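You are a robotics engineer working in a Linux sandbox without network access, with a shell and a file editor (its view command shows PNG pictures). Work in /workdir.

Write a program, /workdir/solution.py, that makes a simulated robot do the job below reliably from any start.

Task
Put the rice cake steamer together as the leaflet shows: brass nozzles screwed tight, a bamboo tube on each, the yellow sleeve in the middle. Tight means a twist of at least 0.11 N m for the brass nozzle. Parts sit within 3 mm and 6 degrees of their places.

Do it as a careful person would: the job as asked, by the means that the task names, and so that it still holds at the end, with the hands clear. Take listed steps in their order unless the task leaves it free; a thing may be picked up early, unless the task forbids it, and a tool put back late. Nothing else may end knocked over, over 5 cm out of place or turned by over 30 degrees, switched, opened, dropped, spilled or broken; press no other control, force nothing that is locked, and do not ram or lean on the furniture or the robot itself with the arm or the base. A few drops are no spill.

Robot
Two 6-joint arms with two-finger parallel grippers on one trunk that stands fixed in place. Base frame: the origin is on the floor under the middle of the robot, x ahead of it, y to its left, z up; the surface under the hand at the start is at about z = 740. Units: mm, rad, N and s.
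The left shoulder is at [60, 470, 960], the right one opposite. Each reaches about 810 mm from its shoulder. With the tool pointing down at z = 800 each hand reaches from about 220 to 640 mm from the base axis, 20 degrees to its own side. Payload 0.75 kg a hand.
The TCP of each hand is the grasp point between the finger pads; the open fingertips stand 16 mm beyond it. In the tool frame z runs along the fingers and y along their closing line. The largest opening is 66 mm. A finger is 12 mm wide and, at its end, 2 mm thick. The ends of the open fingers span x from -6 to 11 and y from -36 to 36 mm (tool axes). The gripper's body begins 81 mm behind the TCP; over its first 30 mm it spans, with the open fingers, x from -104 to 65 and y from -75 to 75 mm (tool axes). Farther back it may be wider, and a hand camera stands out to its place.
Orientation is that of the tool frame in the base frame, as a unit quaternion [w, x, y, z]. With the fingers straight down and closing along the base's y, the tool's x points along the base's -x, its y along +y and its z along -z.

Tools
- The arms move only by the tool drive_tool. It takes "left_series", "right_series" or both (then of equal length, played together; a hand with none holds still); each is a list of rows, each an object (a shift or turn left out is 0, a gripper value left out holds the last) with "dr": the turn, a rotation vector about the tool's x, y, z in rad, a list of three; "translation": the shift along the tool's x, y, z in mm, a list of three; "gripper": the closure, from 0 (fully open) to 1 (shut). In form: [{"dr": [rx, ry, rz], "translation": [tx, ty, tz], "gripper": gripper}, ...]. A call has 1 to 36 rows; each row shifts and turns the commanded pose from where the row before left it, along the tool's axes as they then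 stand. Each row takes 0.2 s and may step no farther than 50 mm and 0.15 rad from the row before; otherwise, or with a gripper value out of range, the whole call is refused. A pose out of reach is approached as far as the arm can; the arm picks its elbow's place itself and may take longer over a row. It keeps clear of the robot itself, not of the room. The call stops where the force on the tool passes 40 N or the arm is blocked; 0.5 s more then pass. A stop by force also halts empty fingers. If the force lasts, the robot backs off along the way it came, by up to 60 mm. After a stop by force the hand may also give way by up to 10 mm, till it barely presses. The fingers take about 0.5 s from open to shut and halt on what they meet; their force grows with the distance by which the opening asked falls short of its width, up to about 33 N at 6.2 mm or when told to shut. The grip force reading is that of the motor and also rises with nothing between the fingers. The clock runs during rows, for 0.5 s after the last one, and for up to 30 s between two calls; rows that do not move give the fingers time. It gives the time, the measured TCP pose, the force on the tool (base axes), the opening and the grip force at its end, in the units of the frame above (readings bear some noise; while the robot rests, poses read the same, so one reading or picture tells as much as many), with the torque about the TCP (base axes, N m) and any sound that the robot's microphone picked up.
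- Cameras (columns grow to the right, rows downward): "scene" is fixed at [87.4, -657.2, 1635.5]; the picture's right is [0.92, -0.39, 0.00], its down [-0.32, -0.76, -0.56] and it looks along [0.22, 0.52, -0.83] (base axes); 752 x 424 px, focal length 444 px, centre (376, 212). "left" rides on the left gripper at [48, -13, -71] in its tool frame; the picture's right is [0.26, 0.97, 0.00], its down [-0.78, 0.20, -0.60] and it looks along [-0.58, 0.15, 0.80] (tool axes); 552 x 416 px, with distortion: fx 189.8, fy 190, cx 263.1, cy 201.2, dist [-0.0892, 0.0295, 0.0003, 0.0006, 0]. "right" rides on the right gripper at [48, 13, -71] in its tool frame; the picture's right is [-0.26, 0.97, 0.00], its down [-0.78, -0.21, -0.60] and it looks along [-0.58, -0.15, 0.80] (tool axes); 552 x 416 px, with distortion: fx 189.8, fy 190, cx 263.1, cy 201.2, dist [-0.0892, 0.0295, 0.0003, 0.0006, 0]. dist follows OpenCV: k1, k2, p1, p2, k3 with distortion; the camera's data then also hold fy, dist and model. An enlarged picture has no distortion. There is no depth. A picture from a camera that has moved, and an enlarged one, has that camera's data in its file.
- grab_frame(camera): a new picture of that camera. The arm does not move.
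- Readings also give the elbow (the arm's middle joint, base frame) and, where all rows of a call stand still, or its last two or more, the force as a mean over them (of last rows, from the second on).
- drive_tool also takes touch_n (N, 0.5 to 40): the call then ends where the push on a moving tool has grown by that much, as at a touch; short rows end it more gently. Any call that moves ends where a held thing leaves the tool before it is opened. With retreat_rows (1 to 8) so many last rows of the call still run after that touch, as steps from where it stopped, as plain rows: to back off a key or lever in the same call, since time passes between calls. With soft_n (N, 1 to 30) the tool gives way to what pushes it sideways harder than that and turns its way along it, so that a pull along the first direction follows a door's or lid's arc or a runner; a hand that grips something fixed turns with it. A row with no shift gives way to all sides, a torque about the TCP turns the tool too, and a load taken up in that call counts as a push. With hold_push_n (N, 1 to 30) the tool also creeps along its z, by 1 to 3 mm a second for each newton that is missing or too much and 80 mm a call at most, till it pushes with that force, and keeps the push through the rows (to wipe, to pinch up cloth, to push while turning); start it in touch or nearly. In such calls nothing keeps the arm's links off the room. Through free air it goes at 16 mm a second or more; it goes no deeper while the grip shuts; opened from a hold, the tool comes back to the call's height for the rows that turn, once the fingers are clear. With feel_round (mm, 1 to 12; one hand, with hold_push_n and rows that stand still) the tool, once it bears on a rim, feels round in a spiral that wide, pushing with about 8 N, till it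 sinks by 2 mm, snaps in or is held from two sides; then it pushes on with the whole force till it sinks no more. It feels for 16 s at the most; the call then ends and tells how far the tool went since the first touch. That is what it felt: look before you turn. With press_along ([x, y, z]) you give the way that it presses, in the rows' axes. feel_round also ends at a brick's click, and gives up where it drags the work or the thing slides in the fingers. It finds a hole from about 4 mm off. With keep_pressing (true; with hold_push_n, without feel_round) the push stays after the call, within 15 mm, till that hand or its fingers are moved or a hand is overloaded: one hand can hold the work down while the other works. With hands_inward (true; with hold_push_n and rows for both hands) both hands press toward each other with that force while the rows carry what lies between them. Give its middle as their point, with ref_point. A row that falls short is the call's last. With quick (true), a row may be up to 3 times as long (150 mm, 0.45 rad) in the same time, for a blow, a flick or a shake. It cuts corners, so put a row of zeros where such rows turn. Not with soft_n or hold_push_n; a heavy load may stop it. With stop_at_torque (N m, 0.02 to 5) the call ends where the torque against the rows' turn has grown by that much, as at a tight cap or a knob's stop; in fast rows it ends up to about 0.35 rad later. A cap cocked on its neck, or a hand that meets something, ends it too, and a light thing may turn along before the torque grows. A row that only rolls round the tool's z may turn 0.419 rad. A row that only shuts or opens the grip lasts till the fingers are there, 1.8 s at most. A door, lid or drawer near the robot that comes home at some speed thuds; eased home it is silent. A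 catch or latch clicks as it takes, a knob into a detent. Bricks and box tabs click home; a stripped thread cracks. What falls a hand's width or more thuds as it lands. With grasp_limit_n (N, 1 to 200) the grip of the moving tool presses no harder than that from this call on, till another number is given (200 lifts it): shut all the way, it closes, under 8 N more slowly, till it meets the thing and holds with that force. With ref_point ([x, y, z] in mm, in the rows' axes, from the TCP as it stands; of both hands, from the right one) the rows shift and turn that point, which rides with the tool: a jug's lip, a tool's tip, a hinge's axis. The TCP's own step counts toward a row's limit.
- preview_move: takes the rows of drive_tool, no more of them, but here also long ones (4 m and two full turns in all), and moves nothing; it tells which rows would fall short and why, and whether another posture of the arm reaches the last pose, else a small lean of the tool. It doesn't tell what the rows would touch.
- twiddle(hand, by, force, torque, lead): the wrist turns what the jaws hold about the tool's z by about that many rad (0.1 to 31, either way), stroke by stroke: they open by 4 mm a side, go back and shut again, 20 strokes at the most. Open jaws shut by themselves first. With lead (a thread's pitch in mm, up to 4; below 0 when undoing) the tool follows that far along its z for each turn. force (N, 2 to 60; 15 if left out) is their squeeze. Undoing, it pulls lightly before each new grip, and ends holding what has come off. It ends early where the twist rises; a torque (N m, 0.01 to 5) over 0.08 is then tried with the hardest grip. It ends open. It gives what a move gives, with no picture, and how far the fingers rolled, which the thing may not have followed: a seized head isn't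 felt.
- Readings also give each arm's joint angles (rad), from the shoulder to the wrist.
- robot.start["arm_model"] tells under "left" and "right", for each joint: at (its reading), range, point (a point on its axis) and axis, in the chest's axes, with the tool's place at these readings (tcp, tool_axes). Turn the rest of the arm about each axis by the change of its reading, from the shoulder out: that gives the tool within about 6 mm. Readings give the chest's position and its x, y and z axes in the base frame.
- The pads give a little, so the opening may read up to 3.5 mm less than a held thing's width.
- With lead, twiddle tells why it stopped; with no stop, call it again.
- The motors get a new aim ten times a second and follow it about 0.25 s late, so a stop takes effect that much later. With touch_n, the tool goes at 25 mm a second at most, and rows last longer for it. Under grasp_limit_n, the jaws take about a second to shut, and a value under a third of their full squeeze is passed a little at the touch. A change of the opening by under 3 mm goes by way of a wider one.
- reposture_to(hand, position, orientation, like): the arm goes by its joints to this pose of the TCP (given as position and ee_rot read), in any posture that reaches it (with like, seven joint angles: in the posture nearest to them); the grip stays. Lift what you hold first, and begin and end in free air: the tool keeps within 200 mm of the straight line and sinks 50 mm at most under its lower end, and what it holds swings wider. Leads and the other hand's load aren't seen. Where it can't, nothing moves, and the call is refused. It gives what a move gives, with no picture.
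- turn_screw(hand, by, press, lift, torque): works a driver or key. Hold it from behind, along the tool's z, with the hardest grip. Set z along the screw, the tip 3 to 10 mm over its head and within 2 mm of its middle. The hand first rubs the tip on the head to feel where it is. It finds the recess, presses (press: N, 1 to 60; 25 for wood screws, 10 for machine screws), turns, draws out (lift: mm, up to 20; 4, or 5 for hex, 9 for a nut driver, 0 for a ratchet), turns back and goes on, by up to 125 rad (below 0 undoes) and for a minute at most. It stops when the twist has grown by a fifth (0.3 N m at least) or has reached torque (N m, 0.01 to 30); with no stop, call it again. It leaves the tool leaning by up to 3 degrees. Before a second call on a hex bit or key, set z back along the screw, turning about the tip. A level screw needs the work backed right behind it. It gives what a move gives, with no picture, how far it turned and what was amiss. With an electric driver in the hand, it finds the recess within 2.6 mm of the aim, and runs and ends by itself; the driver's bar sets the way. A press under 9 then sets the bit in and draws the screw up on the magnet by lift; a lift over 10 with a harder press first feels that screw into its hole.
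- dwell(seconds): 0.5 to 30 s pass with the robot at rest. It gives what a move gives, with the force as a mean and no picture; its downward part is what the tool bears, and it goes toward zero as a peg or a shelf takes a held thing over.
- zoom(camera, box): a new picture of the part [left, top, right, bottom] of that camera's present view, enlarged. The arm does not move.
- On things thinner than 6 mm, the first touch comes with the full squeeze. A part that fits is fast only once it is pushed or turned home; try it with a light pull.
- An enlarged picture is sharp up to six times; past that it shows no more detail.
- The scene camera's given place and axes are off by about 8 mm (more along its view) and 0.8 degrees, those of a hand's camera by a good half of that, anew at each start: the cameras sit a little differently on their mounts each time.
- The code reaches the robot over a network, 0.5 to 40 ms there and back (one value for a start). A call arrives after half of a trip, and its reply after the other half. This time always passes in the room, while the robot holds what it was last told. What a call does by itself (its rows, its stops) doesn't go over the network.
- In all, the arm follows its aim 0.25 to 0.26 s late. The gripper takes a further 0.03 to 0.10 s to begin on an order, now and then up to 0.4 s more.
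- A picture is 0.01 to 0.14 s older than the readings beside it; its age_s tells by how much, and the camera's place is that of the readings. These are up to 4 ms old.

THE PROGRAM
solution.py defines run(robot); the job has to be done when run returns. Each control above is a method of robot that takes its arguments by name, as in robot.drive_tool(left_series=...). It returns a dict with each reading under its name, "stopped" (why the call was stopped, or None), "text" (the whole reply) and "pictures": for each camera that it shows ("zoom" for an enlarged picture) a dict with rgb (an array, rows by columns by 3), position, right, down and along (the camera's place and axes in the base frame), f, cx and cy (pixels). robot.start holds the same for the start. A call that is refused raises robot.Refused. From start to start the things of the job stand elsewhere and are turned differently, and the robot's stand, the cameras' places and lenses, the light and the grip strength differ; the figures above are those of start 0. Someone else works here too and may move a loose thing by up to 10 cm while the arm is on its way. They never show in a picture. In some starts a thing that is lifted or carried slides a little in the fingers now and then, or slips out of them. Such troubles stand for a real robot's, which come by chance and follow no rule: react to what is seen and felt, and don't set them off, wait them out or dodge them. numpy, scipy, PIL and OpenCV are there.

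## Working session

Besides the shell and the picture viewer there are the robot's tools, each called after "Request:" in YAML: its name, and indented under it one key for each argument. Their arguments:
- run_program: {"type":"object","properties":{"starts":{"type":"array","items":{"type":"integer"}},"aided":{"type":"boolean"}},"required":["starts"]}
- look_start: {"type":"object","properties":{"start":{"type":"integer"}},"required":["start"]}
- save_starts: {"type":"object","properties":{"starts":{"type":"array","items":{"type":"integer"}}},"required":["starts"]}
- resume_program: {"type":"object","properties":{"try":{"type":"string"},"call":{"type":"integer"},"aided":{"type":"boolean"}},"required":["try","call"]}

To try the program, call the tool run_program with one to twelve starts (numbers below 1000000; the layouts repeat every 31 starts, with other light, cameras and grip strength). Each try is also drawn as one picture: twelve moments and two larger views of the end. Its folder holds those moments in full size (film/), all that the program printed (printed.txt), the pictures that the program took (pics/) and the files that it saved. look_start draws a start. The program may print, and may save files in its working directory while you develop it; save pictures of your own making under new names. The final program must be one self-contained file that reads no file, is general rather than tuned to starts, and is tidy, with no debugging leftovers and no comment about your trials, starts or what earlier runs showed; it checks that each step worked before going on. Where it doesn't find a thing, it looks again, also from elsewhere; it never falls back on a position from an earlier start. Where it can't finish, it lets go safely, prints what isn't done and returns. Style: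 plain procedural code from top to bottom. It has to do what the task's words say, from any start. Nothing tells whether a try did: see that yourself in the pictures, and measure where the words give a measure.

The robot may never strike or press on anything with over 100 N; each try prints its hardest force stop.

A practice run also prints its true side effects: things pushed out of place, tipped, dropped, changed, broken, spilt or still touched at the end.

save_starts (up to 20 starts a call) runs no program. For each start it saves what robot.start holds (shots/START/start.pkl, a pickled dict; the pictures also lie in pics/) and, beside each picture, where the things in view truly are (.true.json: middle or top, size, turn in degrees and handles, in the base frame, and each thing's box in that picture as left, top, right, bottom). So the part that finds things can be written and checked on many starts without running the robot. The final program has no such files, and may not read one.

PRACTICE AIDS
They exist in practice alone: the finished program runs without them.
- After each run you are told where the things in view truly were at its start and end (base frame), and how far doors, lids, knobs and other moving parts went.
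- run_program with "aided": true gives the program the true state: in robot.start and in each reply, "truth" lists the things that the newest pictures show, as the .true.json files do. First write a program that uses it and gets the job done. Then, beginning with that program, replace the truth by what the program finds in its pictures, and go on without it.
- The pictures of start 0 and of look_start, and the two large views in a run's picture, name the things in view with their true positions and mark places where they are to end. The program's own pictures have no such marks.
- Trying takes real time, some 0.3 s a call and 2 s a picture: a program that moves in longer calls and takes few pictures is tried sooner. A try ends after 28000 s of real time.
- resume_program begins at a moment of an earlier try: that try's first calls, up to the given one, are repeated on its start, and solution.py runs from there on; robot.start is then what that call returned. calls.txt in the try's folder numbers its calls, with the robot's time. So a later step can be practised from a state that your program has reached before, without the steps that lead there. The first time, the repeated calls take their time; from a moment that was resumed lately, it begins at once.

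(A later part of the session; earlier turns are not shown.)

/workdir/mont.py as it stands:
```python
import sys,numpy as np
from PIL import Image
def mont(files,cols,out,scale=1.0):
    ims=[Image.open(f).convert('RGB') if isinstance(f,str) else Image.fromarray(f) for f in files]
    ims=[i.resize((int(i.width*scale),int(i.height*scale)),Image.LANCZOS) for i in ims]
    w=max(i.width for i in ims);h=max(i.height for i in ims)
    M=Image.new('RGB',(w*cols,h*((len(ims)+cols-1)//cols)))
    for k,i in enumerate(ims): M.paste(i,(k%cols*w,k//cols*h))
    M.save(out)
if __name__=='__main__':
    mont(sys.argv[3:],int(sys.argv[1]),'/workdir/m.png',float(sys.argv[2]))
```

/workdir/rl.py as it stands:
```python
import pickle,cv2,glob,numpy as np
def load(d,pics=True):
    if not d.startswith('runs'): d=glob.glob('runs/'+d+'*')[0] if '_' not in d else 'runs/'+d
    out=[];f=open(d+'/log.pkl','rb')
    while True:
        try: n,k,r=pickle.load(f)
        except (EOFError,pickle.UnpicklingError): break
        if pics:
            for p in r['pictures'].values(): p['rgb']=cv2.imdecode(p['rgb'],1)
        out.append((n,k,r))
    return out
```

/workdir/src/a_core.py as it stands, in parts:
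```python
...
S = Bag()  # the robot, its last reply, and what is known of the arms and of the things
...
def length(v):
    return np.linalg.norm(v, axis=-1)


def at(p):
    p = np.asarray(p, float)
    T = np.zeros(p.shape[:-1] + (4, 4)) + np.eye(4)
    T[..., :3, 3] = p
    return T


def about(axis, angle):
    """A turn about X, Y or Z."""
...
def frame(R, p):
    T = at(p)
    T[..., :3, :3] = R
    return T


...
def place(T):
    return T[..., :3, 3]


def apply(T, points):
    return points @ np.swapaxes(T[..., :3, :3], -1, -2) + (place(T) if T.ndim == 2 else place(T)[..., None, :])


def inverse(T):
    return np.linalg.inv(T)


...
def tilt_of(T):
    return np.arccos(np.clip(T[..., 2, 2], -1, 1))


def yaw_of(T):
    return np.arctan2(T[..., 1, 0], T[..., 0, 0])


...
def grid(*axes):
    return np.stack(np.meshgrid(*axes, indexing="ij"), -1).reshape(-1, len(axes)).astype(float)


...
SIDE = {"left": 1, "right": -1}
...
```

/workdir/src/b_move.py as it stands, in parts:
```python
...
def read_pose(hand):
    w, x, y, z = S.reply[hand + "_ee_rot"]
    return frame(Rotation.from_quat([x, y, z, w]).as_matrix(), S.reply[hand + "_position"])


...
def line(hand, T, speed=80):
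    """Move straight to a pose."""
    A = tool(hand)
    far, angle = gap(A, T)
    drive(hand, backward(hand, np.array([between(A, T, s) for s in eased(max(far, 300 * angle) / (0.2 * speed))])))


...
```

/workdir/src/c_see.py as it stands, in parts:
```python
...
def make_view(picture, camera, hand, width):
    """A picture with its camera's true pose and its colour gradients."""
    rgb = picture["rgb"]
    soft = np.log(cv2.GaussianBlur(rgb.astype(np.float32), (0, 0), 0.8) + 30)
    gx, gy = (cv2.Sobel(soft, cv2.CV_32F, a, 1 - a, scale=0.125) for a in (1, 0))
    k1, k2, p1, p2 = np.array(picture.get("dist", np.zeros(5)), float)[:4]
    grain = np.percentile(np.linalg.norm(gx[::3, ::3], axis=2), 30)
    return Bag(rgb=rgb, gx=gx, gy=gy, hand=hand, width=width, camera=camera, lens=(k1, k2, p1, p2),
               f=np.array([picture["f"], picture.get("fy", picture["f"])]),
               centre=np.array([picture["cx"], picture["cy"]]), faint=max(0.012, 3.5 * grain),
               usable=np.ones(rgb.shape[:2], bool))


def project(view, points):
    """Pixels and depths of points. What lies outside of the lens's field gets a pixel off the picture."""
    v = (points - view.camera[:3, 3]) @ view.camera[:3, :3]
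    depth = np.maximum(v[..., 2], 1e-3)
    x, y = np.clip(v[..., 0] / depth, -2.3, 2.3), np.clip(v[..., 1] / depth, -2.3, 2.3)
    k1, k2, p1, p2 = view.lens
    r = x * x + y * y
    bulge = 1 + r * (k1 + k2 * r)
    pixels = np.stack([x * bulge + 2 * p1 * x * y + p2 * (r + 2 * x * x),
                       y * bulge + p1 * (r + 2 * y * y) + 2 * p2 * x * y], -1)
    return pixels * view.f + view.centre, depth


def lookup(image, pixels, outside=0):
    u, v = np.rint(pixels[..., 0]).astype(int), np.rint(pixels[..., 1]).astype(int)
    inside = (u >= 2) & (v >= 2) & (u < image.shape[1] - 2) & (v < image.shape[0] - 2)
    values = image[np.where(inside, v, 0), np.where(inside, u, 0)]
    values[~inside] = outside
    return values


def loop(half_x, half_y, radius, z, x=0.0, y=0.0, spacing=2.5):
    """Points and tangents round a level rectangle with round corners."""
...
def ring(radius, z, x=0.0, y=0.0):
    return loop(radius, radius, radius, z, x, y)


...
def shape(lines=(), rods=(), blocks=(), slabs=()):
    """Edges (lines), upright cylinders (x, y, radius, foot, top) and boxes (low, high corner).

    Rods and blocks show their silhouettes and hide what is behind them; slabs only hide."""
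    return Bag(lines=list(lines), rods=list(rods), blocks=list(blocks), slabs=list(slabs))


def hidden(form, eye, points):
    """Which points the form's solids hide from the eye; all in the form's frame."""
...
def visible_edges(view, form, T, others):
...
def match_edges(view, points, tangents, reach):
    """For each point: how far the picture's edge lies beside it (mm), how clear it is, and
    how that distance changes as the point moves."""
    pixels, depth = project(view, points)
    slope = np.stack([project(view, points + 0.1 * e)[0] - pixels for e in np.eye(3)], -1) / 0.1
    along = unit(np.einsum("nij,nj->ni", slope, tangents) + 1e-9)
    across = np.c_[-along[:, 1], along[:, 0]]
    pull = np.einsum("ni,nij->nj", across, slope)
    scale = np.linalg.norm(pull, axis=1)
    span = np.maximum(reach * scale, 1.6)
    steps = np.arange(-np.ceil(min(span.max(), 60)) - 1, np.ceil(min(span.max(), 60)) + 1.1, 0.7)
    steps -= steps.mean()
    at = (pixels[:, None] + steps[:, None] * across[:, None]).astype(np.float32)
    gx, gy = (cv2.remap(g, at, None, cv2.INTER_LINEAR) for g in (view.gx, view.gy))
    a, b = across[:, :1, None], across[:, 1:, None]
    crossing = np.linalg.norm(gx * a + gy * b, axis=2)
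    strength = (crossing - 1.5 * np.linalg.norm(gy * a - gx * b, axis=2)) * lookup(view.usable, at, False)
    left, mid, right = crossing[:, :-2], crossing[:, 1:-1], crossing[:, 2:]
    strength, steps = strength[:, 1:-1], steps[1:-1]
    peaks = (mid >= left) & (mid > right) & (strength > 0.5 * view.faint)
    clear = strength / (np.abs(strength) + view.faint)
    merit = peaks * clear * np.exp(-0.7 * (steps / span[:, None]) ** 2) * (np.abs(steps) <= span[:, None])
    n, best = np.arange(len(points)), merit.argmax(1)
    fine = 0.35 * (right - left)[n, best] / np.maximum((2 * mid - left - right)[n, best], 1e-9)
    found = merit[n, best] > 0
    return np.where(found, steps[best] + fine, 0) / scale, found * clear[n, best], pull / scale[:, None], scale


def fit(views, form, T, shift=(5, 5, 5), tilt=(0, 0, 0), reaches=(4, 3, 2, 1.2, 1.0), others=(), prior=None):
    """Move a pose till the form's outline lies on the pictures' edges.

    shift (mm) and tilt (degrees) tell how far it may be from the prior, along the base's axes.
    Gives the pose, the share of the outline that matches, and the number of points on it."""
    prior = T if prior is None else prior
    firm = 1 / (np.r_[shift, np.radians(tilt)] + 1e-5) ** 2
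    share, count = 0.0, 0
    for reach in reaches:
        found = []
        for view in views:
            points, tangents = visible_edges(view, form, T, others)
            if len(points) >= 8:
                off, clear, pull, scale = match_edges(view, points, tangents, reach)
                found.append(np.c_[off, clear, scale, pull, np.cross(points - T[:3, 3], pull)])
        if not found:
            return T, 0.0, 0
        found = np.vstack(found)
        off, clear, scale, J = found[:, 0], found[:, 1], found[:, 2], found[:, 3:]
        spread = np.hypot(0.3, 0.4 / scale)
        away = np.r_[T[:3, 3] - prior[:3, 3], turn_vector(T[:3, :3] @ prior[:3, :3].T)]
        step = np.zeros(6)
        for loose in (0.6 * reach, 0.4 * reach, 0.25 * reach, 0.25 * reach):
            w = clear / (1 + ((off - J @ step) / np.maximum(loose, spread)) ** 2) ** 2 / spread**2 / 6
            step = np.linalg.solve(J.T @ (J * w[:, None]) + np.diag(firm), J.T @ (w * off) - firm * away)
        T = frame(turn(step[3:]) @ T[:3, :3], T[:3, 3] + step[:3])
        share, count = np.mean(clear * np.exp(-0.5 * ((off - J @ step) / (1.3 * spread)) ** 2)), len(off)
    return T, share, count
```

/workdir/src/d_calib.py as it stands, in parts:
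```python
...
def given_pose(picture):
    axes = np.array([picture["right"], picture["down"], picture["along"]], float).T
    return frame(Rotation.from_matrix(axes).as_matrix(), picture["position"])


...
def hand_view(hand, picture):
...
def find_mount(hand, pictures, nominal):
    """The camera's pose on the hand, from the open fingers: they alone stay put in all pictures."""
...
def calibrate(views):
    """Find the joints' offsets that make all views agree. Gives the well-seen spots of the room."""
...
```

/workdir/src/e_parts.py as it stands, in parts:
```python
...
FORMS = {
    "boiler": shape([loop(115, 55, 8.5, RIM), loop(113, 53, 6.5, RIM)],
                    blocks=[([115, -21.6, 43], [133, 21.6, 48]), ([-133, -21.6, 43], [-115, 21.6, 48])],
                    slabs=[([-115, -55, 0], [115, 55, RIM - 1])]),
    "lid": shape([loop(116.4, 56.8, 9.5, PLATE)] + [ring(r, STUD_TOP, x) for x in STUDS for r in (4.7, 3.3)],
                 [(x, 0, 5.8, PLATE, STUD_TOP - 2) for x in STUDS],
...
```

```bash
cd /workdir
cat > off.py <<'EOF'
import glob,json,pickle,sys,time
for _f in sorted(glob.glob('/workdir/src/*.py')): exec(compile(open(_f).read(),_f,'exec'))
from rl import load
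from mont import mont
np.set_printoptions(suppress=True,precision=2,linewidth=200)
D=np.radians
SV=[0,1,2,4,5,6,7,8,9,11,14,15]
def draw(view,items,k=1.0,others=(),gam=1):
    a=cv2.resize((255*(view.rgb/255)**gam).astype(np.uint8),None,fx=k,fy=k,interpolation=cv2.INTER_CUBIC)
    a[cv2.resize(view.usable.astype(np.uint8),a.shape[1::-1])==0]//=2
    for form,T in items:
        p,t=visible_edges(view,form,T,others)
        for u in project(view,p)[0]: cv2.circle(a,tuple(int(v*16) for v in (u+.5)*k-.5),14,(255,0,255),-1,cv2.LINE_AA,4)
    return a
def truth(s):
    th={}
    for c in ['scene','left','right']:
        for t in json.load(open(f'/workdir/shots/{s}/pics/000_{c}.true.json'))['things']: th[(t['name'],tuple(t['centre']))]=t
    out=list(th.values());nb={4:(507,288,-84),6:(420,385,-93),7:(477,439,-84)}.get(s)
    if nb: out.append(dict(name='nozzle board',centre=[*nb[:2],756],yaw=nb[2],tilt=0,foot_top_z=[740,772]))
    return out
def surveyed(d,n=10,cal=True):
    L=load(d);S.arm={};S.reply=L[0][2];raw={h:[] for h in SIDE}
    for nm,k,r in L:
        if 'left_opening' in r: S.reply=r
        if nm=='grab_frame' and k['camera'] in SIDE: raw[k['camera']].append((S.reply,r['pictures'][k['camera']]))
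    views=[]
    for h in SIDE:
        Ms=[]
        for S.reply,c in raw[h][:n]: Ms.append(inverse(read_pose(h))@given_pose(c))
        M=frame(Rotation.from_matrix([m[:3,:3] for m in Ms]).mean().as_matrix(),np.mean(Ms,0)[:3,3])
        S.arm[h]=Bag(offsets=np.zeros(6),given_mount=M,mount=find_mount(h,[c for _,c in raw[h][:n]],M))
        for S.reply,c in raw[h][:n]: views.append(hand_view(h,c))
    return views,calibrate(views) if cal else None
def cal(s):
    S.arm,views,spots=pickle.load(open(f'sv{s}.pkl','rb'))
    for v in views:
        w=make_view({'rgb':v.rgb,'f':1,'cx':0,'cy':0},None,None,None);v.gx,v.gy=w.gx,w.gy
    return views,spots
def save(s,views,spots):
    pickle.dump((S.arm,[Bag(**{k:x for k,x in vars(v).items() if k not in('gx','gy')}) for v in views],spots),open(f'sv{s}.pkl','wb'))
def pp(T): return f"{np.round(T[:3,3],1)} z{np.round(np.degrees(T[:2,2]),1)} yaw{np.degrees(np.arctan2(T[1,0],T[0,0])):.1f}"
EOF
rm cal*.pkl; cat > t_cal.py <<'EOF'
exec(open('off.py').read())
for s in map(int,sys.argv[1:]):
    t0=time.time();views,spots=surveyed(f'020_start{s}');save(s,views,spots);t1=time.time()-t0
    out=[]
    for t in truth(s):
        k=t['name'].split()[-1]
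        if k in FORMS and not t['tilt']:
            T0=at([*t['centre'][:2],t['foot_top_z'][0]])@about(Z,D(t['yaw']))
            T,sh,n=fit([v for v in views if length(place(v.camera)-place(T0))<450],FORMS[k],T0,(8,8,8),(0,0,2*(k in('lid','boiler'))),(8,6,4,3,2,1.2,1))
            out.append(np.r_[place(T)-place(T0),sh,place(T0)[1]])
    o=np.array(out);print(s,round(t1),S.dbg[1].round(2),S.dbg[2],len(spots),'mean',np.median(o[:,:4],0),'z',o[np.argsort(o[:,4]),2].round(0),'min share',o[:,3].min().round(2),flush=True)
EOF
export OMP_NUM_THREADS=1 OPENBLAS_NUM_THREADS=1; python t_cal.py 0 1 2 4 5 6 > a.txt & python t_cal.py 7 8 9 11 14 15; wait; cat a.txt
```

```text
7 21 0.19 2000 366 mean [-2.77  0.92 -1.3   0.45] z [-1. -0. -1. -2. -1. -2. -3. -2. -1. -2. -1.] min share 0.42
8 24 0.26 1636 275 mean [ 3.52 -5.41  1.22  0.38] z [ 1. -3.  1.  1.  1.  1. -5.  3.  2.] min share 0.24
9 20 0.18 1956 350 mean [ 2.54  0.79 -1.25  0.43] z [-1. -2. -1. -1. -2. -4. -2. -1. -1. -1.] min share 0.35
11 23 0.17 1728 332 mean [ 0.91 -4.97 -2.    0.48] z [-2. -2. -6. -1. -1. -1. -4. -2. -3.  0.] min share 0.18
14 23 0.17 1343 275 mean [-5.35  1.07 -0.29  0.51] z [-0.  0. -0.  0.  1. -0. -1. -3. -1. -0.  1.] min share 0.1
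15 27 0.17 1706 336 mean [ 5.17 -0.21  2.57  0.48] z [ 2.  3.  3.  4.  6.  2.  4.  3. -0.  2.] min share 0.12
0 23 0.16 1580 300 mean [ 1.05 -3.53 -0.44  0.54] z [ 1. -2. -1. -1.  1. -4. -1. -0. -0.  1.  1.] min share 0.45
1 25 0.18 1679 312 mean [ 1.11  0.54 -0.73  0.49] z [-1.  0.  1. -1. -1. -3.  1. -0. -1.] min share 0.42
2 22 0.17 1650 300 mean [0.79 3.28 0.03 0.52] z [ 0. -1.  1. -1.  1.  0. -3.  0. -1. -0.  0.] min share 0.46
4 24 0.15 1669 316 mean [ 0.93 -2.14  2.02  0.52] z [ 1.  2.  2.  1.  3.  3. -0.  2.  3.] min share 0.49
5 26 0.21 1919 346 mean [-0.71 -2.7  -5.85  0.5 ] z [-5. -6. -5. -4. -7. -6. -8. -7. -6.] min share 0.33
6 22 0.23 1686 303 mean [ 5.11 -1.08 -1.86  0.42] z [-1. -1. -2. -2. -1.  1. -4. -2. -2. -4.] min share 0.34
```

```bash
cd /workdir; cat > t_col.py <<'EOF'
exec(open('off.py').read())
H={'tube':(14,110),'sleeve':(19,55),'nozzle':(9,30)}
data={}
for s in SV:
    views,spots=cal(s);tr=truth(s);th=[]
    for t in tr:
        k=t['name'].split()[-1]
        if k in FORMS and not t['tilt']:
            T0=at([*t['centre'][:2],t['foot_top_z'][0]])@about(Z,D(t['yaw']))
            T,sh,n=fit([v for v in views if length(place(v.camera)-place(T0))<450],FORMS[k],T0,(8,8,8),(0,0,2*(k in('lid','boiler'))),(8,4,2,1))
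            th.append(Bag(name=t['name'].split()[0],kind=k,form=FORMS[k],pose=T))
    for h in SIDE:
        vs=[v for v in views if v.hand==h];P=grid(np.arange(330,800,10),np.arange(-450,600,10),[740])
        c=np.vstack([lookup(v.rgb,project(v,P)[0])[lookup(v.usable,project(v,P)[0],False)] for v in vs]).astype(float)+5
        L=np.log(c);grey=np.abs(L[:,0]-L[:,2])<.35;ref=np.median(L[grey]-L[grey][:,1:2],0)+np.median(L[grey][:,1])
        print(s,h,np.exp(ref).round(),end=';')
        for v in vs:
            def add(name,P,oth):
                ok=lookup(v.usable,project(v,P)[0],False)&(length(P-place(v.camera))<480)
                for o in oth: b=inverse(o.pose);ok&=~hidden(o.form,apply(b,place(v.camera)),apply(b,P))
                data.setdefault((name,s),[]).append(np.log(lookup(v.rgb,project(v,P)[0])[ok]+5.)-ref)
            for t in th:
                if t.kind in H:
                    r,hh=H[t.kind];P=grid([-r*.4,0,r*.4],[-r*.4,0,r*.4],np.linspace(6,hh-6,8))
                    if t.kind=='nozzle': P=np.vstack([P,ring(14,6)[:,:3]])
                    add(t.name,apply(t.pose,P),[o for o in th if o is not t])
            for t in tr:
                if 'board' in t['name']: add('wood',apply(at([*t['centre'][:2],750])@about(Z,D(t['yaw'])),grid(np.arange(-90,91,12),np.arange(-90,40,12) if 'noz' in t['name'] else np.arange(-90,91,12),[0])),th)
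data={k:np.vstack(v) for k,v in data.items()};pickle.dump(data,open('col.pkl','wb'))
cols={'wood':(255,255,255),'bamboo':(120,255,255),'brass':(255,120,255),'yellow':(255,255,0),'red':(255,0,0),'green':(0,255,0)}
ims=[]
for s in (0,2,4,7,8,9,14,15):
    a=np.zeros((400,470,3),np.uint8)
    for n,c in cols.items():
        d=data.get((n,s))
        if d is None or n in('red','green'): continue
        d=d[np.random.permutation(len(d))[:1200]];w=(d[:,0]+d[:,1])/2-d[:,2]
        for x,y in zip(w*150,200-(d[:,0]-d[:,1])*400): cv2.circle(a,(int(x),int(y)),0,c)
        for x,y in zip(w*150,290-(d[:,0]+d[:,1])*40): cv2.circle(a,(int(x),int(y)),0,c)
    for x in (.5,1,1.5,2): cv2.line(a,(int(x*150),0),(int(x*150),400),(60,60,60))
    cv2.putText(a,str(s),(5,20),0,.7,(255,255,255));ims.append(a)
mont(ims,4,'m.png')
print()
for n in cols:
    d=np.vstack([v for k,v in data.items() if k[0]==n]);f=np.c_[(d[:,0]+d[:,1])/2-d[:,2],d[:,0]-d[:,1],(d[:,0]+d[:,1])/2]
    print(n,np.percentile(f,[10,50,90],axis=0).T.round(2).tolist(),np.array([np.median((v[:,0]+v[:,1])/2-v[:,2]) for k,v in data.items() if k[0]==n]))
EOF
python t_col.py
```

```text
0 left [169. 159. 156.];0 right [153. 148. 144.];1 left [151. 146. 147.];1 right [165. 165. 171.];2 left [133. 132. 139.];2 right [144. 138. 139.];4 left [119. 113. 113.];4 right [147. 140. 138.];5 left [153. 150. 152.];5 right [157. 156. 155.];6 left [150. 145. 141.];6 right [155. 150. 144.];7 left [141. 138. 137.];7 right [140. 141. 135.];8 left [152. 143. 134.];8 right [147. 144. 142.];9 left [147. 160. 173.];9 right [143. 155. 167.];11 left [154. 151. 157.];11 right [144. 147. 154.];14 left [145. 138. 136.];14 right [175. 178. 181.];15 left [144. 142. 146.];15 right [142. 147. 153.];
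wood [[0.33, 0.41, 0.48], [0.12, 0.16, 0.2], [0.05, 0.27, 0.43]] [0.4  0.47 0.42 0.41 0.41 0.37 0.41 0.43 0.4  0.4  0.38 0.41]
bamboo [[0.57, 0.71, 0.85], [0.15, 0.19, 0.25], [-0.73, -0.27, 0.11]] [0.67 0.76 0.75 0.72 0.66 0.76 0.67 0.65 0.75 0.7  0.67 0.74]
brass [[0.69, 1.05, 1.42], [0.17, 0.3, 0.4], [-0.73, -0.42, 0.27]] [1.07 1.23 1.09 1.27 0.99 0.94 1.09 1.19 0.91 1.11 1.02 1.01]
yellow [[0.64, 1.36, 1.67], [0.14, 0.29, 0.38], [-0.81, -0.2, 0.28]] [1.41 1.36 1.4  1.39 1.35 1.04 1.28 1.46 1.31 1.37 1.4 ]
red [[0.41, 0.66, 0.81], [0.54, 1.01, 1.21], [-1.49, -0.77, -0.24]] [0.33 0.73 0.72 0.65 0.71 0.66 0.67 0.64 0.46 0.57 0.64]
green [[0.17, 0.25, 0.4], [-0.66, -0.5, -0.37], [-1.65, -0.84, -0.37]] [0.33 0.3  0.23 0.23 0.3  0.31 0.28 0.2  0.19 0.22 0.27 0.21]
```

View /workdir/m.png

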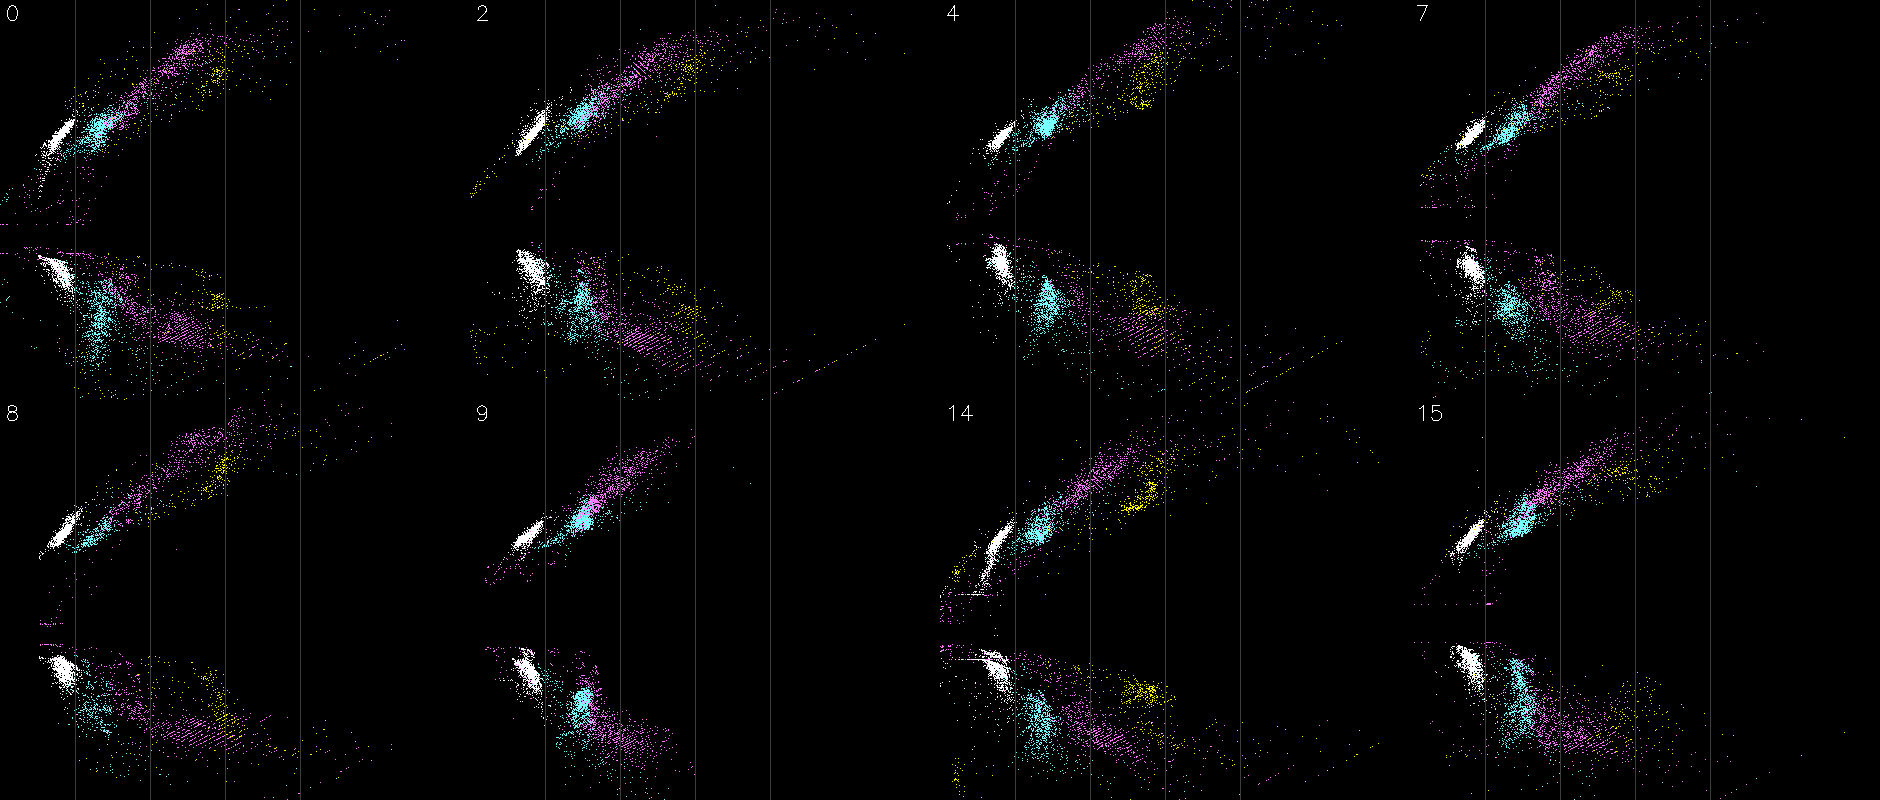

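```bash
cd /workdir; python - <<'EOF'
exec(open('off.py').read())
ims=[]
for s,name in ((0,'tube board'),(4,'tube board'),(4,'nozzle board')):
    views,spots=cal(s);t=[t for t in truth(s) if t['name']==name][0];T=at([*t['centre'][:2],0])@about(Z,D(t['yaw']))
    for z in (750,762,772):
        g=np.arange(-150,150,1.);P=apply(T,grid(g,g,[z]));acc=0;ws=0
        for v in views:
            u,d=project(v,P);w=lookup(v.usable,u,False)*(200/length(P-place(v.camera)))**6
            acc=acc+lookup(v.rgb,u)*w[:,None];ws=ws+w
        a=(acc/(ws[:,None]+1e-9)).reshape(300,300,3).transpose(1,0,2)[::-1].astype(np.uint8);a=cv2.resize(a,None,fx=1.4,fy=1.4)
        for k in range(0,300,10): cv2.line(a,(0,int(k*1.4)),(12 if k%50==0 else 5,int(k*1.4)),(255,0,0));cv2.line(a,(int(k*1.4),0),(int(k*1.4),12 if k%50==0 else 5),(255,0,0))
        ims.append(a)
mont(ims,3,'m.png')
EOF
```

```text
(no output)
```

View /workdir/m.png

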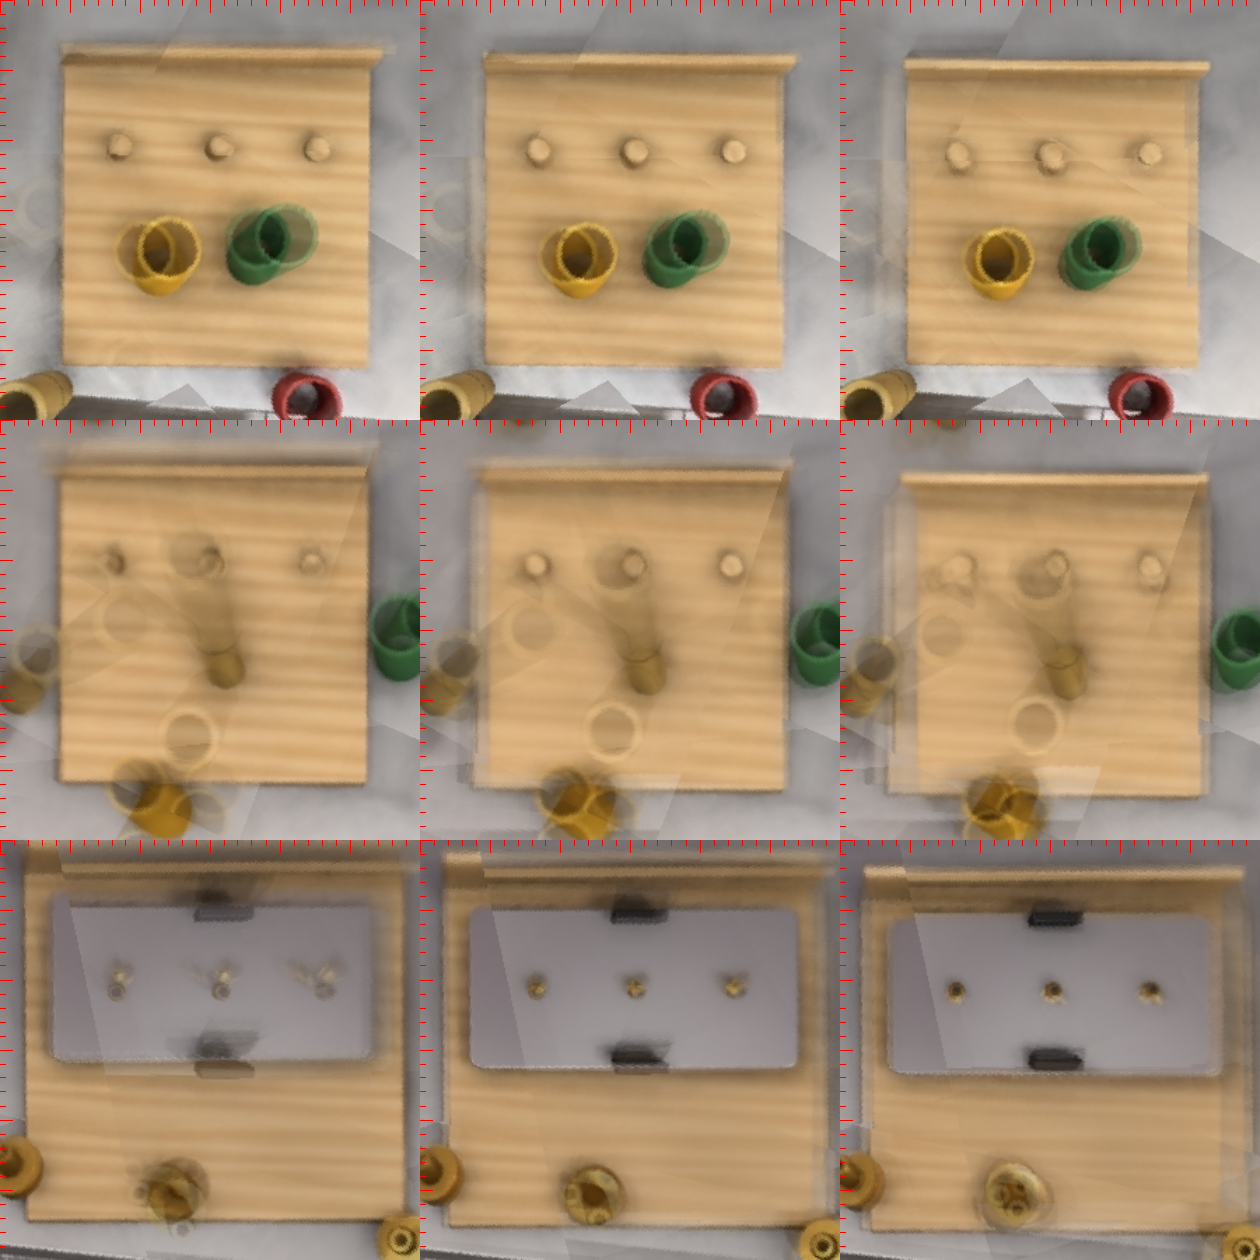

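```bash
cd /workdir; python - <<'EOF'
s=open('src/c_see.py').read()
s=s.replace('''    gx, gy = (cv2.Sobel(soft, cv2.CV_32F, a, 1 - a, scale=0.125) for a in (1, 0))
''','''    gx, gy = (cv2.Sobel(soft, cv2.CV_32F, a, 1 - a, scale=2500).astype(np.int16) for a in (1, 0))
''').replace("np.percentile(np.linalg.norm(gx[::3, ::3], axis=2), 30)","np.percentile(length(gx[::3, ::3]), 30)").replace("faint=max(0.012, 3.5 * grain)","faint=max(240, 3.5 * grain)")
s=s.replace('''    at = (pixels[:, None] + steps[:, None] * across[:, None]).astype(np.float32)
    gx, gy = (cv2.remap(g, at, None''','''    probes = (pixels[:, None] + steps[:, None] * across[:, None]).astype(np.float32)
    gx, gy = (cv2.remap(g, probes, None''').replace("lookup(view.usable, at, False)","lookup(view.usable, probes, False)")
s=s.replace("np.linalg.norm(gx * a + gy * b, axis=2)","length(gx * a + gy * b)").replace("np.linalg.norm(gy * a - gx * b, axis=2)","length(gy * a - gx * b)").replace("np.linalg.norm(pull, axis=1)","length(pull)").replace("np.linalg.norm(","length(")
s=s.replace("view.camera[:3, 3]","place(view.camera)").replace("T[:3, 3]","place(T)").replace("prior[:3, 3]","place(prior)")
open('src/c_see.py','w').write(s)
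EOF
cat > src/e_parts.py <<'EOF'


# ---------------------------------------------------------------- the things, each from the middle of its foot

TABLE, BOARD, RIM, SKIRT = 740.0, 10.0, 65.0, 8.0
PLATE, STUD_TOP, STUDS, TAB_Y, DISC_TOP = 12.0, 21.1, (-70.0, 0.0, 70.0), 50.9, 12.0


def board_form(half_x, half_y, pegs):
    return shape([loop(half_x, half_y, 1, BOARD)], [(x, 44, 8, BOARD, 23) for x in pegs],
                 [([-half_x, half_y - 6, BOARD], [half_x, half_y, 32])], [([-half_x, -half_y, 0], [half_x, half_y, BOARD])])


FORMS = {
    "boiler": shape([loop(115, 55, 8.5, RIM), loop(113, 53, 6.5, RIM)],
                    blocks=[([115, -21.6, 43], [133, 21.6, 48]), ([-133, -21.6, 43], [-115, 21.6, 48])],
                    slabs=[([-115, -55, 0], [115, 55, RIM - 1])]),
    "lid": shape([loop(116.4, 56.8, 9.5, PLATE)] + [ring(r, STUD_TOP, x) for x in STUDS for r in (4.7, 3.3)],
                 [(x, 0, 5.8, PLATE, STUD_TOP - 2) for x in STUDS],
                 [([-17.4, y - 3.5, PLATE], [17.4, y + 3.5, 29]) for y in (-TAB_Y, TAB_Y)],
                 [([-116, -56, SKIRT], [116, 56, PLATE])]),
    "nozzle": shape([ring(19.9, 0), ring(19.65, DISC_TOP), ring(9, DISC_TOP), ring(7, 35), ring(3.95, 35)],
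                    [(0, 0, 19.9, 0, DISC_TOP - 0.2), (0, 0, 9, DISC_TOP, 31)]),
    "tube": shape([ring(r, z) for r in (13.9, 10.3) for z in (0.5, 109.5)], [(0, 0, 14, 0.5, 109.5)]),
    "sleeve": shape([ring(18.2, 0), ring(15, 0), ring(18.2, 55), ring(15, 55)], [(0, 0, 19, 0.5, 54)]),
    "nozzle board": board_form(135, 125, ()),
    "tube board": board_form(110, 110, STUDS),
}
HEIGHT = {"nozzle": 35.0, "tube": 110.0, "sleeve": 55.0}
ROUND_PARTS = [("sleeve", "red"), ("sleeve", "green"), ("sleeve", "yellow")] + 3 * [("tube", "bamboo")] + 3 * [("nozzle", "brass")]


def new_thing(kind, colour=None):
    """stud is the number of the stud that the part has been put on."""
    return Bag(kind=kind, colour=colour, form=FORMS[kind], pose=None, stud=None, tight=False)


def solids(form):
    """The corners of the form's convex pieces."""
    pieces = [np.vstack([ring(radius, z, x, y)[:, :3] for z in (foot, top)]) for x, y, radius, foot, top in form.rods]
    return pieces + [grid(*zip(low, high)) for low, high in form.blocks + form.slabs]


def corners(thing):
    return apply(thing.pose, np.vstack(solids(thing.form)))


def middle(thing):
    return corners(thing).mean(0)
EOF
cat > src/f_find.py <<'EOF'


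# ---------------------------------------------------------------- finding the things in many views at once

CELL, BORDER = 4.0, 40
MAP_X, MAP_Y = np.arange(40, 921, CELL), np.arange(-780, 821, CELL)
COLOURS = ("wood", "bamboo", "brass", "yellow", "red", "green")


def tints(rgb, white):
    """Warmth, redness and brightness, against the grey of the table."""
    r, g, b = np.moveaxis(np.log(rgb + np.float32(5)) - white, -1, 0)
    return (r + g) / 2 - b, r - g, (r + g) / 2


def balance_colours(hand, views):
    """What grey and what wood look like to a hand's camera."""
    points = grid(np.arange(330, 700, 8), np.arange(-450, 600, 8), [TABLE])
    pixels = [(v, project(v, points)[0]) for v in views if v.hand == hand]
    rgb = np.vstack([lookup(v.rgb, u)[lookup(v.usable, u, False)] for v, u in pixels])
    logs = np.log(rgb + np.float32(5))
    grey = logs[np.abs(logs[:, 0] - logs[:, 2]) < 0.35]
    S.arm[hand].white = np.median(grey - grey[:, 1:2], 0) + np.median(grey[:, 1])
    warmth, _, brightness = tints(rgb, S.arm[hand].white)
    S.arm[hand].wood = np.median(warmth[(warmth > 0.25) & (warmth < 0.65) & (brightness > -0.1)])


def colours(hand, rgb):
    """How well pixels match each of COLOURS, from 0 to 1."""
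    warmth, redness, brightness = tints(rgb, S.arm[hand].white)
    warmth = warmth / S.arm[hand].wood

    def band(value, *knees):
        return np.interp(value, knees, (0, 1, 1, 0))

    golden = band(redness, -0.1, 0.03, 0.5, 0.65)
    return np.stack([band(warmth, 0.45, 0.7, 1.35, 1.7) * band(brightness, -0.9, -0.4, 8, 9) * golden,
                     band(warmth, 1.15, 1.4, 2.2, 2.9) * band(redness - 0.11 * warmth, -0.2, -0.1, 0.05, 0.1),
                     band(warmth, 1.4, 2.0, 4.0, 6.0) * golden, band(warmth, 2.2, 2.9, 20, 21) * golden,
                     band(redness, 0.45, 0.65, 8, 9), band(redness, -9, -8, -0.3, -0.15)], -1)


def level(views, z, levels):
    """The views laid over each other in a level plane: its colours, and its edges as doubled directions."""
    z = 6 * int(round(z / 6))
    if z not in levels:
        points = grid(MAP_X, MAP_Y, [z]).reshape(len(MAP_X), len(MAP_Y), 3).astype(np.float32)
        painted, edges, weights = np.zeros(points.shape[:2] + (6,), np.float32), 0j * points[..., 0], 0 * points[..., 0] + 0.05
        for view in views:
            x, y, _ = place(view.camera)
            near = np.ix_(np.abs(MAP_X - x - 100) < 380, np.abs(MAP_Y - y) < 420)
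            pixels = project(view, points[near])[0].astype(np.float32)
            weight = lookup(view.usable, pixels, False) * (250 / length(points[near] - place(view.camera)).clip(200)) ** 3
            painted[near] += lookup(view.colours, pixels) * (weight / 255)[..., None]
            (ux, vx), (uy, vy) = (np.moveaxis(np.gradient(pixels, axis=k), -1, 0) for k in (0, 1))
            doubled, strength = (lookup(image, pixels) for image in view.edges)
            gu, gv = np.cos(doubled / 2), np.sin(doubled / 2)
            edges[near] += weight * strength * np.exp(2j * np.arctan2(gu * uy + gv * vy, gu * ux + gv * vx))
            weights[near] += weight
        levels[z] = (painted / weights[..., None]).astype(np.float16), edges / weights
    return levels[z]


def prepare(view):
    """A view's colour classes, and the direction and clearness of its edges, blurred a little."""
    view.colours = (255 * colours(view.hand, view.rgb)).astype(np.uint8)
    doubled = ((view.gx + np.complex64(1j) * view.gy) ** 2).sum(2)
    doubled *= view.usable / (np.abs(doubled) + np.float32(1.5 * view.faint) ** 2)
    real, imaginary = (cv2.GaussianBlur(part, (0, 0), 1.2) for part in (doubled.real, doubled.imag))
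    view.edges = np.arctan2(imaginary, real).astype(np.float16), np.hypot(real, imaginary).astype(np.float16)


def moved(image, offset):
    """The inner part of a map, as seen from an offset."""
    i, j = BORDER + np.rint(offset[:2] / CELL).astype(int)
    return image[i:i + len(MAP_X) - 2 * BORDER, j:j + len(MAP_Y) - 2 * BORDER]


def peaks(scores, poses, count, apart):
    """The best poses, given a map of scores for each pose at the origin."""
    scores = np.array(scores, np.float32)
    best, which, found = scores.max(0), scores.argmax(0), []
    x, y = MAP_X[BORDER:-BORDER, None], MAP_Y[None, BORDER:-BORDER]
    for _ in range(count):
        i, j = np.unravel_index(best.argmax(), best.shape)
        found.append((best[i, j], at([x[i, 0], y[0, j], 0]) @ poses[which[i, j]]))
        best[np.hypot(x - x[i, 0], y - y[0, j]) < apart] = -9
    return found


def edge_score(edges, lines):
    return sum((moved(edges, p) * np.exp(-2j * np.arctan2(p[3], -p[4]))).real for p in lines) / len(lines)


def flat_candidates(views, levels, kind, feet):
    """Poses at which the outer edge of a boiler, lid or board shows."""
    rim, found = FORMS[kind].lines[0], []
    rim = rim[np.abs(rim[:, 3:5]).max(1) > 0.9999][::3]
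    for foot in feet:
        painted, edges = level(views, foot + rim[0, 2], levels)
        wood = painted[..., 0].astype(np.float32)
        poses, scores = at(foot * Z) @ about(Z, np.radians(np.arange(0, 180, 3))), []
        for T in poses:
            lines = np.c_[apply(T, rim[:, :3]), rim[:, 3:] @ T[:3, :3].T]
            scores.append(edge_score(edges, lines))
            if "board" in kind:
                scores[-1] += sum(moved(wood, 0.94 * p) - moved(wood, 1.08 * p) for p in lines) / len(lines)
        found += peaks(scores, poses, 3, 60)
    return [T for _, T in sorted(found, key=lambda pair: -pair[0])]


def resting_poses(kind, tilts, yaws):
    """A round part about its middle, tilted and turned, with its lowest point at height 0."""
    poses = np.array([about(Z, np.radians(yaw)) @ about(Y, np.radians(tilt)) @ at(-HEIGHT[kind] / 2 * Z)
                      for tilt in tilts for yaw in (yaws if tilt % 180 else [0])])
    return at(-apply(poses, np.vstack(solids(FORMS[kind])))[..., 2:].min(1) * Z) @ poses


def round_candidates(views, levels, kind, colour, feet):
    """Poses at which a round part is filled with its colour, but not what lies round it."""
    def rings(grow):
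        return np.vstack([ring(radius + grow, z)[::4, :3] for _, _, radius, foot, top in FORMS[kind].rods
                          for z in np.linspace(foot + 3, top - 3, int((top - foot) / 16) + 2)])

    probes, k, found, maps = np.vstack([rings(-4), rings(8)]), COLOURS.index(colour), [], {}
    weights = np.repeat([2, -1.2], len(probes) // 2) / len(probes)
    for foot in feet:
        poses = at(foot * Z) @ resting_poses(kind, (0,) if kind == "nozzle" else (0, 90), range(0, 180, 12))
        heights = np.maximum(6 * np.rint(apply(poses, probes)[..., 2] / 6), TABLE)
        maps.update({z: level(views, z, levels)[0][..., k].astype(np.float32) for z in set(heights.ravel()) - set(maps)})
        scores = [sum(w * moved(maps[z], p) for w, z, p in zip(weights, zs, apply(T, probes))) for T, zs in zip(poses, heights)]
        found += peaks(scores, poses, {"nozzle": 12, "tube": 7, "sleeve": 3}[kind], 26)
    return sorted(found, key=lambda pair: -pair[0])


def nearest(views, p, count):
    """The views that show a point best."""
    shown = [v for v in views if lookup(v.usable, project(v, p[None])[0], False)[0]]
    return sorted(shown, key=lambda v: length(place(v.camera) - p))[:count]


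def best_fit(views, kind, poses, tilt, others):
    """The best of several fits, each from its own first guess."""
    views = nearest(views, apply(poses[0], np.vstack(solids(FORMS[kind]))).mean(0), 6 if kind in HEIGHT else 10)
    fits = [fit(views, FORMS[kind], T, (5, 5, 6), tilt, (6, 4, 2.5, 1.5), others) for T in poses]
    return max(fits, key=lambda result: result[1])[:2]


def clashes(kind, T, others):
    """Whether the middle of a round part would lie inside another thing."""
    core = apply(T, np.array([0, 0, HEIGHT[kind] / 2]) + grid((-8, 0, 8), (-8, 0, 8), (-8, 0, 8)))
    return any(hidden(o.form, apply(inverse(o.pose), p + 0.01), apply(inverse(o.pose), p[None]))[0] for o in others for p in core)


def find_flat(views, levels, thing, feet, known):
    kind, results = thing.kind, []
    for T in flat_candidates(views, levels, kind, feet)[:5]:
        if "board" in kind:
            poses = T @ about(Z, np.radians((0, 180) if kind == "nozzle board" else (0, 90, 180, 270)))
        else:
            poses = [T] if kind == "boiler" else [T @ about(X, a) for a in (0, -0.1, 0.1)]
        results.append(best_fit(views, kind, poses, (4, 4, 3) if kind == "lid" else (0, 0, 3), known))
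    thing.pose, thing.share = max(results, key=lambda result: result[1])


def find_round(views, levels, things, feet, known):
    """Find all the loose parts of one kind and colour."""
    kind, results = things[0].kind, []
    candidates = [c for c in round_candidates(views, levels, kind, things[0].colour, feet) if not clashes(kind, c[1], known)]
    for filled, guess in candidates[:len(things) + 2]:
        if filled < 0.15:
            break
        lying = tilt_of(guess) > 1
        T, share = best_fit(views, kind, [guess], (5, 5, 8) if lying else (3, 3, 0), known)
        for tilts in ((20,), (90, 119, 180)):
            if kind == "nozzle" and (share < 0.3 or tilts == (20,)):
                poses = at(place(guess) - [0, 0, 3]) @ resting_poses(kind, tilts, range(0, 360, 60 if tilts == (20,) else 30))
                T, share = max((T, share), best_fit(views, kind, poses, (10, 10, 10), known), key=lambda r: r[1])
        results.append((filled * share, T, share))
    for thing in things:
        thing.pose, thing.share = None, 0
        for _, T, share in sorted(results, key=lambda result: -result[0]):
            if not clashes(kind, T, known):
                thing.pose, thing.share = T, share
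                known.append(thing)
                break
EOF
cat > t_find.py <<'EOF'
exec(open('off.py').read())
for s in map(int,sys.argv[1:]):
    views,spots=cal(s);t0=time.time();ts=[]
    for h in SIDE: balance_colours(h,views)
    for v in views: prepare(v)
    levels={};known=[];ts.append(time.time()-t0)
    for kind,feet in (('boiler',[TABLE]),('lid',[TABLE,TABLE+10]),('nozzle board',[TABLE]),('tube board',[TABLE])):
        t=new_thing(kind);find_flat(views,levels,t,feet,[k for k in known if 'board' not in k.kind]);known.append(t)
    ts.append(time.time()-t0);boards=known[2:];known=known[:2]
    for kc in dict.fromkeys(ROUND_PARTS):
        find_round(views,levels,[new_thing(*kc) for _ in range(ROUND_PARTS.count(kc))],[TABLE+5],known)
    ts.append(time.time()-t0);out=[]
    tr=truth(s);es=[]
    for t in known+boards:
        c=[u for u in tr if u['name'].endswith(t.kind) and (t.colour or '') in u['name']]
        m=apply(t.pose,HEIGHT.get(t.kind,0)/2*Z);u=min(c,key=lambda u:length(m[:2]-u['centre'][:2]));es.append((t,u,m[:2]-u['centre'][:2]))
    e0=np.median([e for _,_,e in es],0)
    for t,u,e in es:
        dy=(np.degrees(yaw_of(t.pose))-u['yaw']+90*(1+('board' in t.kind)))%(180*(1+('board' in t.kind)))-90*(1+('board' in t.kind))
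        bad=length(e-e0)>6 or abs(np.degrees(tilt_of(t.pose))-u['tilt'])>6 or (t.kind not in HEIGHT and abs(dy)>3)
        out.append(f"{t.kind[0]}{t.share*100:.0f}"+(f"[BAD {t.kind} {pp(t.pose)} true {u['centre']} {u['yaw']} {u['tilt']}]" if bad else f"(T{np.degrees(tilt_of(t.pose)):.0f}/{u['tilt']})" if u['tilt'] else ''))
    print(s,np.round(ts),len(known),' '.join(out),flush=True)
EOF
cat > par.sh <<'EOF'
export OMP_NUM_THREADS=1 OPENBLAS_NUM_THREADS=1 OPENCV_FOR_THREADS_NUM=1
python $1 0 1 2 4 5 6 > a.txt 2>&1 & python $1 7 8 9 11 14 15 > b.txt 2>&1; wait; cat a.txt b.txt
EOF
sh par.sh t_find.py
```

```text
Traceback (most recent call last):
  File "/workdir/t_find.py", line 8, in <module>
    t=new_thing(kind);find_flat(views,levels,t,feet,[k for k in known if 'board' not in k.kind]);known.append(t)
                      ~~~~~~~~~^^^^^^^^^^^^^^^^^^^^^^^^^^^^^^^^^^^^^^^^^^^^^^^^^^^^^^^^^^^^^^^^^
  File "/workdir/src/f_find.py", line 157, in find_flat
    for T in flat_candidates(views, levels, kind, feet)[:5]:
             ~~~~~~~~~~~~~~~^^^^^^^^^^^^^^^^^^^^^^^^^^^
  File "/workdir/src/f_find.py", line 107, in flat_candidates
    scores[-1] += sum(moved(wood, 0.94 * p) - moved(wood, 1.08 * p) for p in lines) / len(lines)
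                  ~~~^^^^^^^^^^^^^^^^^^^^^^^^^^^^^^^^^^^^^^^^^^^^^^^^^^^^^^^^^^^^^^
  File "/workdir/src/f_find.py", line 107, in <genexpr>
    scores[-1] += sum(moved(wood, 0.94 * p) - moved(wood, 1.08 * p) for p in lines) / len(lines)
                      ~~~~~~~~~~~~~~~~~~~~~~^~~~~~~~~~~~~~~~~~~~~~~
ValueError: operands could not be broadcast together with shapes (141,321) (140,321) 
Traceback (most recent call last):
  File "/workdir/t_find.py", line 8, in <module>
    t=new_thing(kind);find_flat(views,levels,t,feet,[k for k in known if 'board' not in k.kind]);known.append(t)
                      ~~~~~~~~~^^^^^^^^^^^^^^^^^^^^^^^^^^^^^^^^^^^^^^^^^^^^^^^^^^^^^^^^^^^^^^^^^
  File "/workdir/src/f_find.py", line 157, in find_flat
    for T in flat_candidates(views, levels, kind, feet)[:5]:
             ~~~~~~~~~~~~~~~^^^^^^^^^^^^^^^^^^^^^^^^^^^
  File "/workdir/src/f_find.py", line 107, in flat_candidates
    scores[-1] += sum(moved(wood, 0.94 * p) - moved(wood, 1.08 * p) for p in lines) / len(lines)
                  ~~~^^^^^^^^^^^^^^^^^^^^^^^^^^^^^^^^^^^^^^^^^^^^^^^^^^^^^^^^^^^^^^
  File "/workdir/src/f_find.py", line 107, in <genexpr>
    scores[-1] += sum(moved(wood, 0.94 * p) - moved(wood, 1.08 * p) for p in lines) / len(lines)
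                      ~~~~~~~~~~~~~~~~~~~~~~^~~~~~~~~~~~~~~~~~~~~~~
ValueError: operands could not be broadcast together with shapes (141,321) (140,321) 
```

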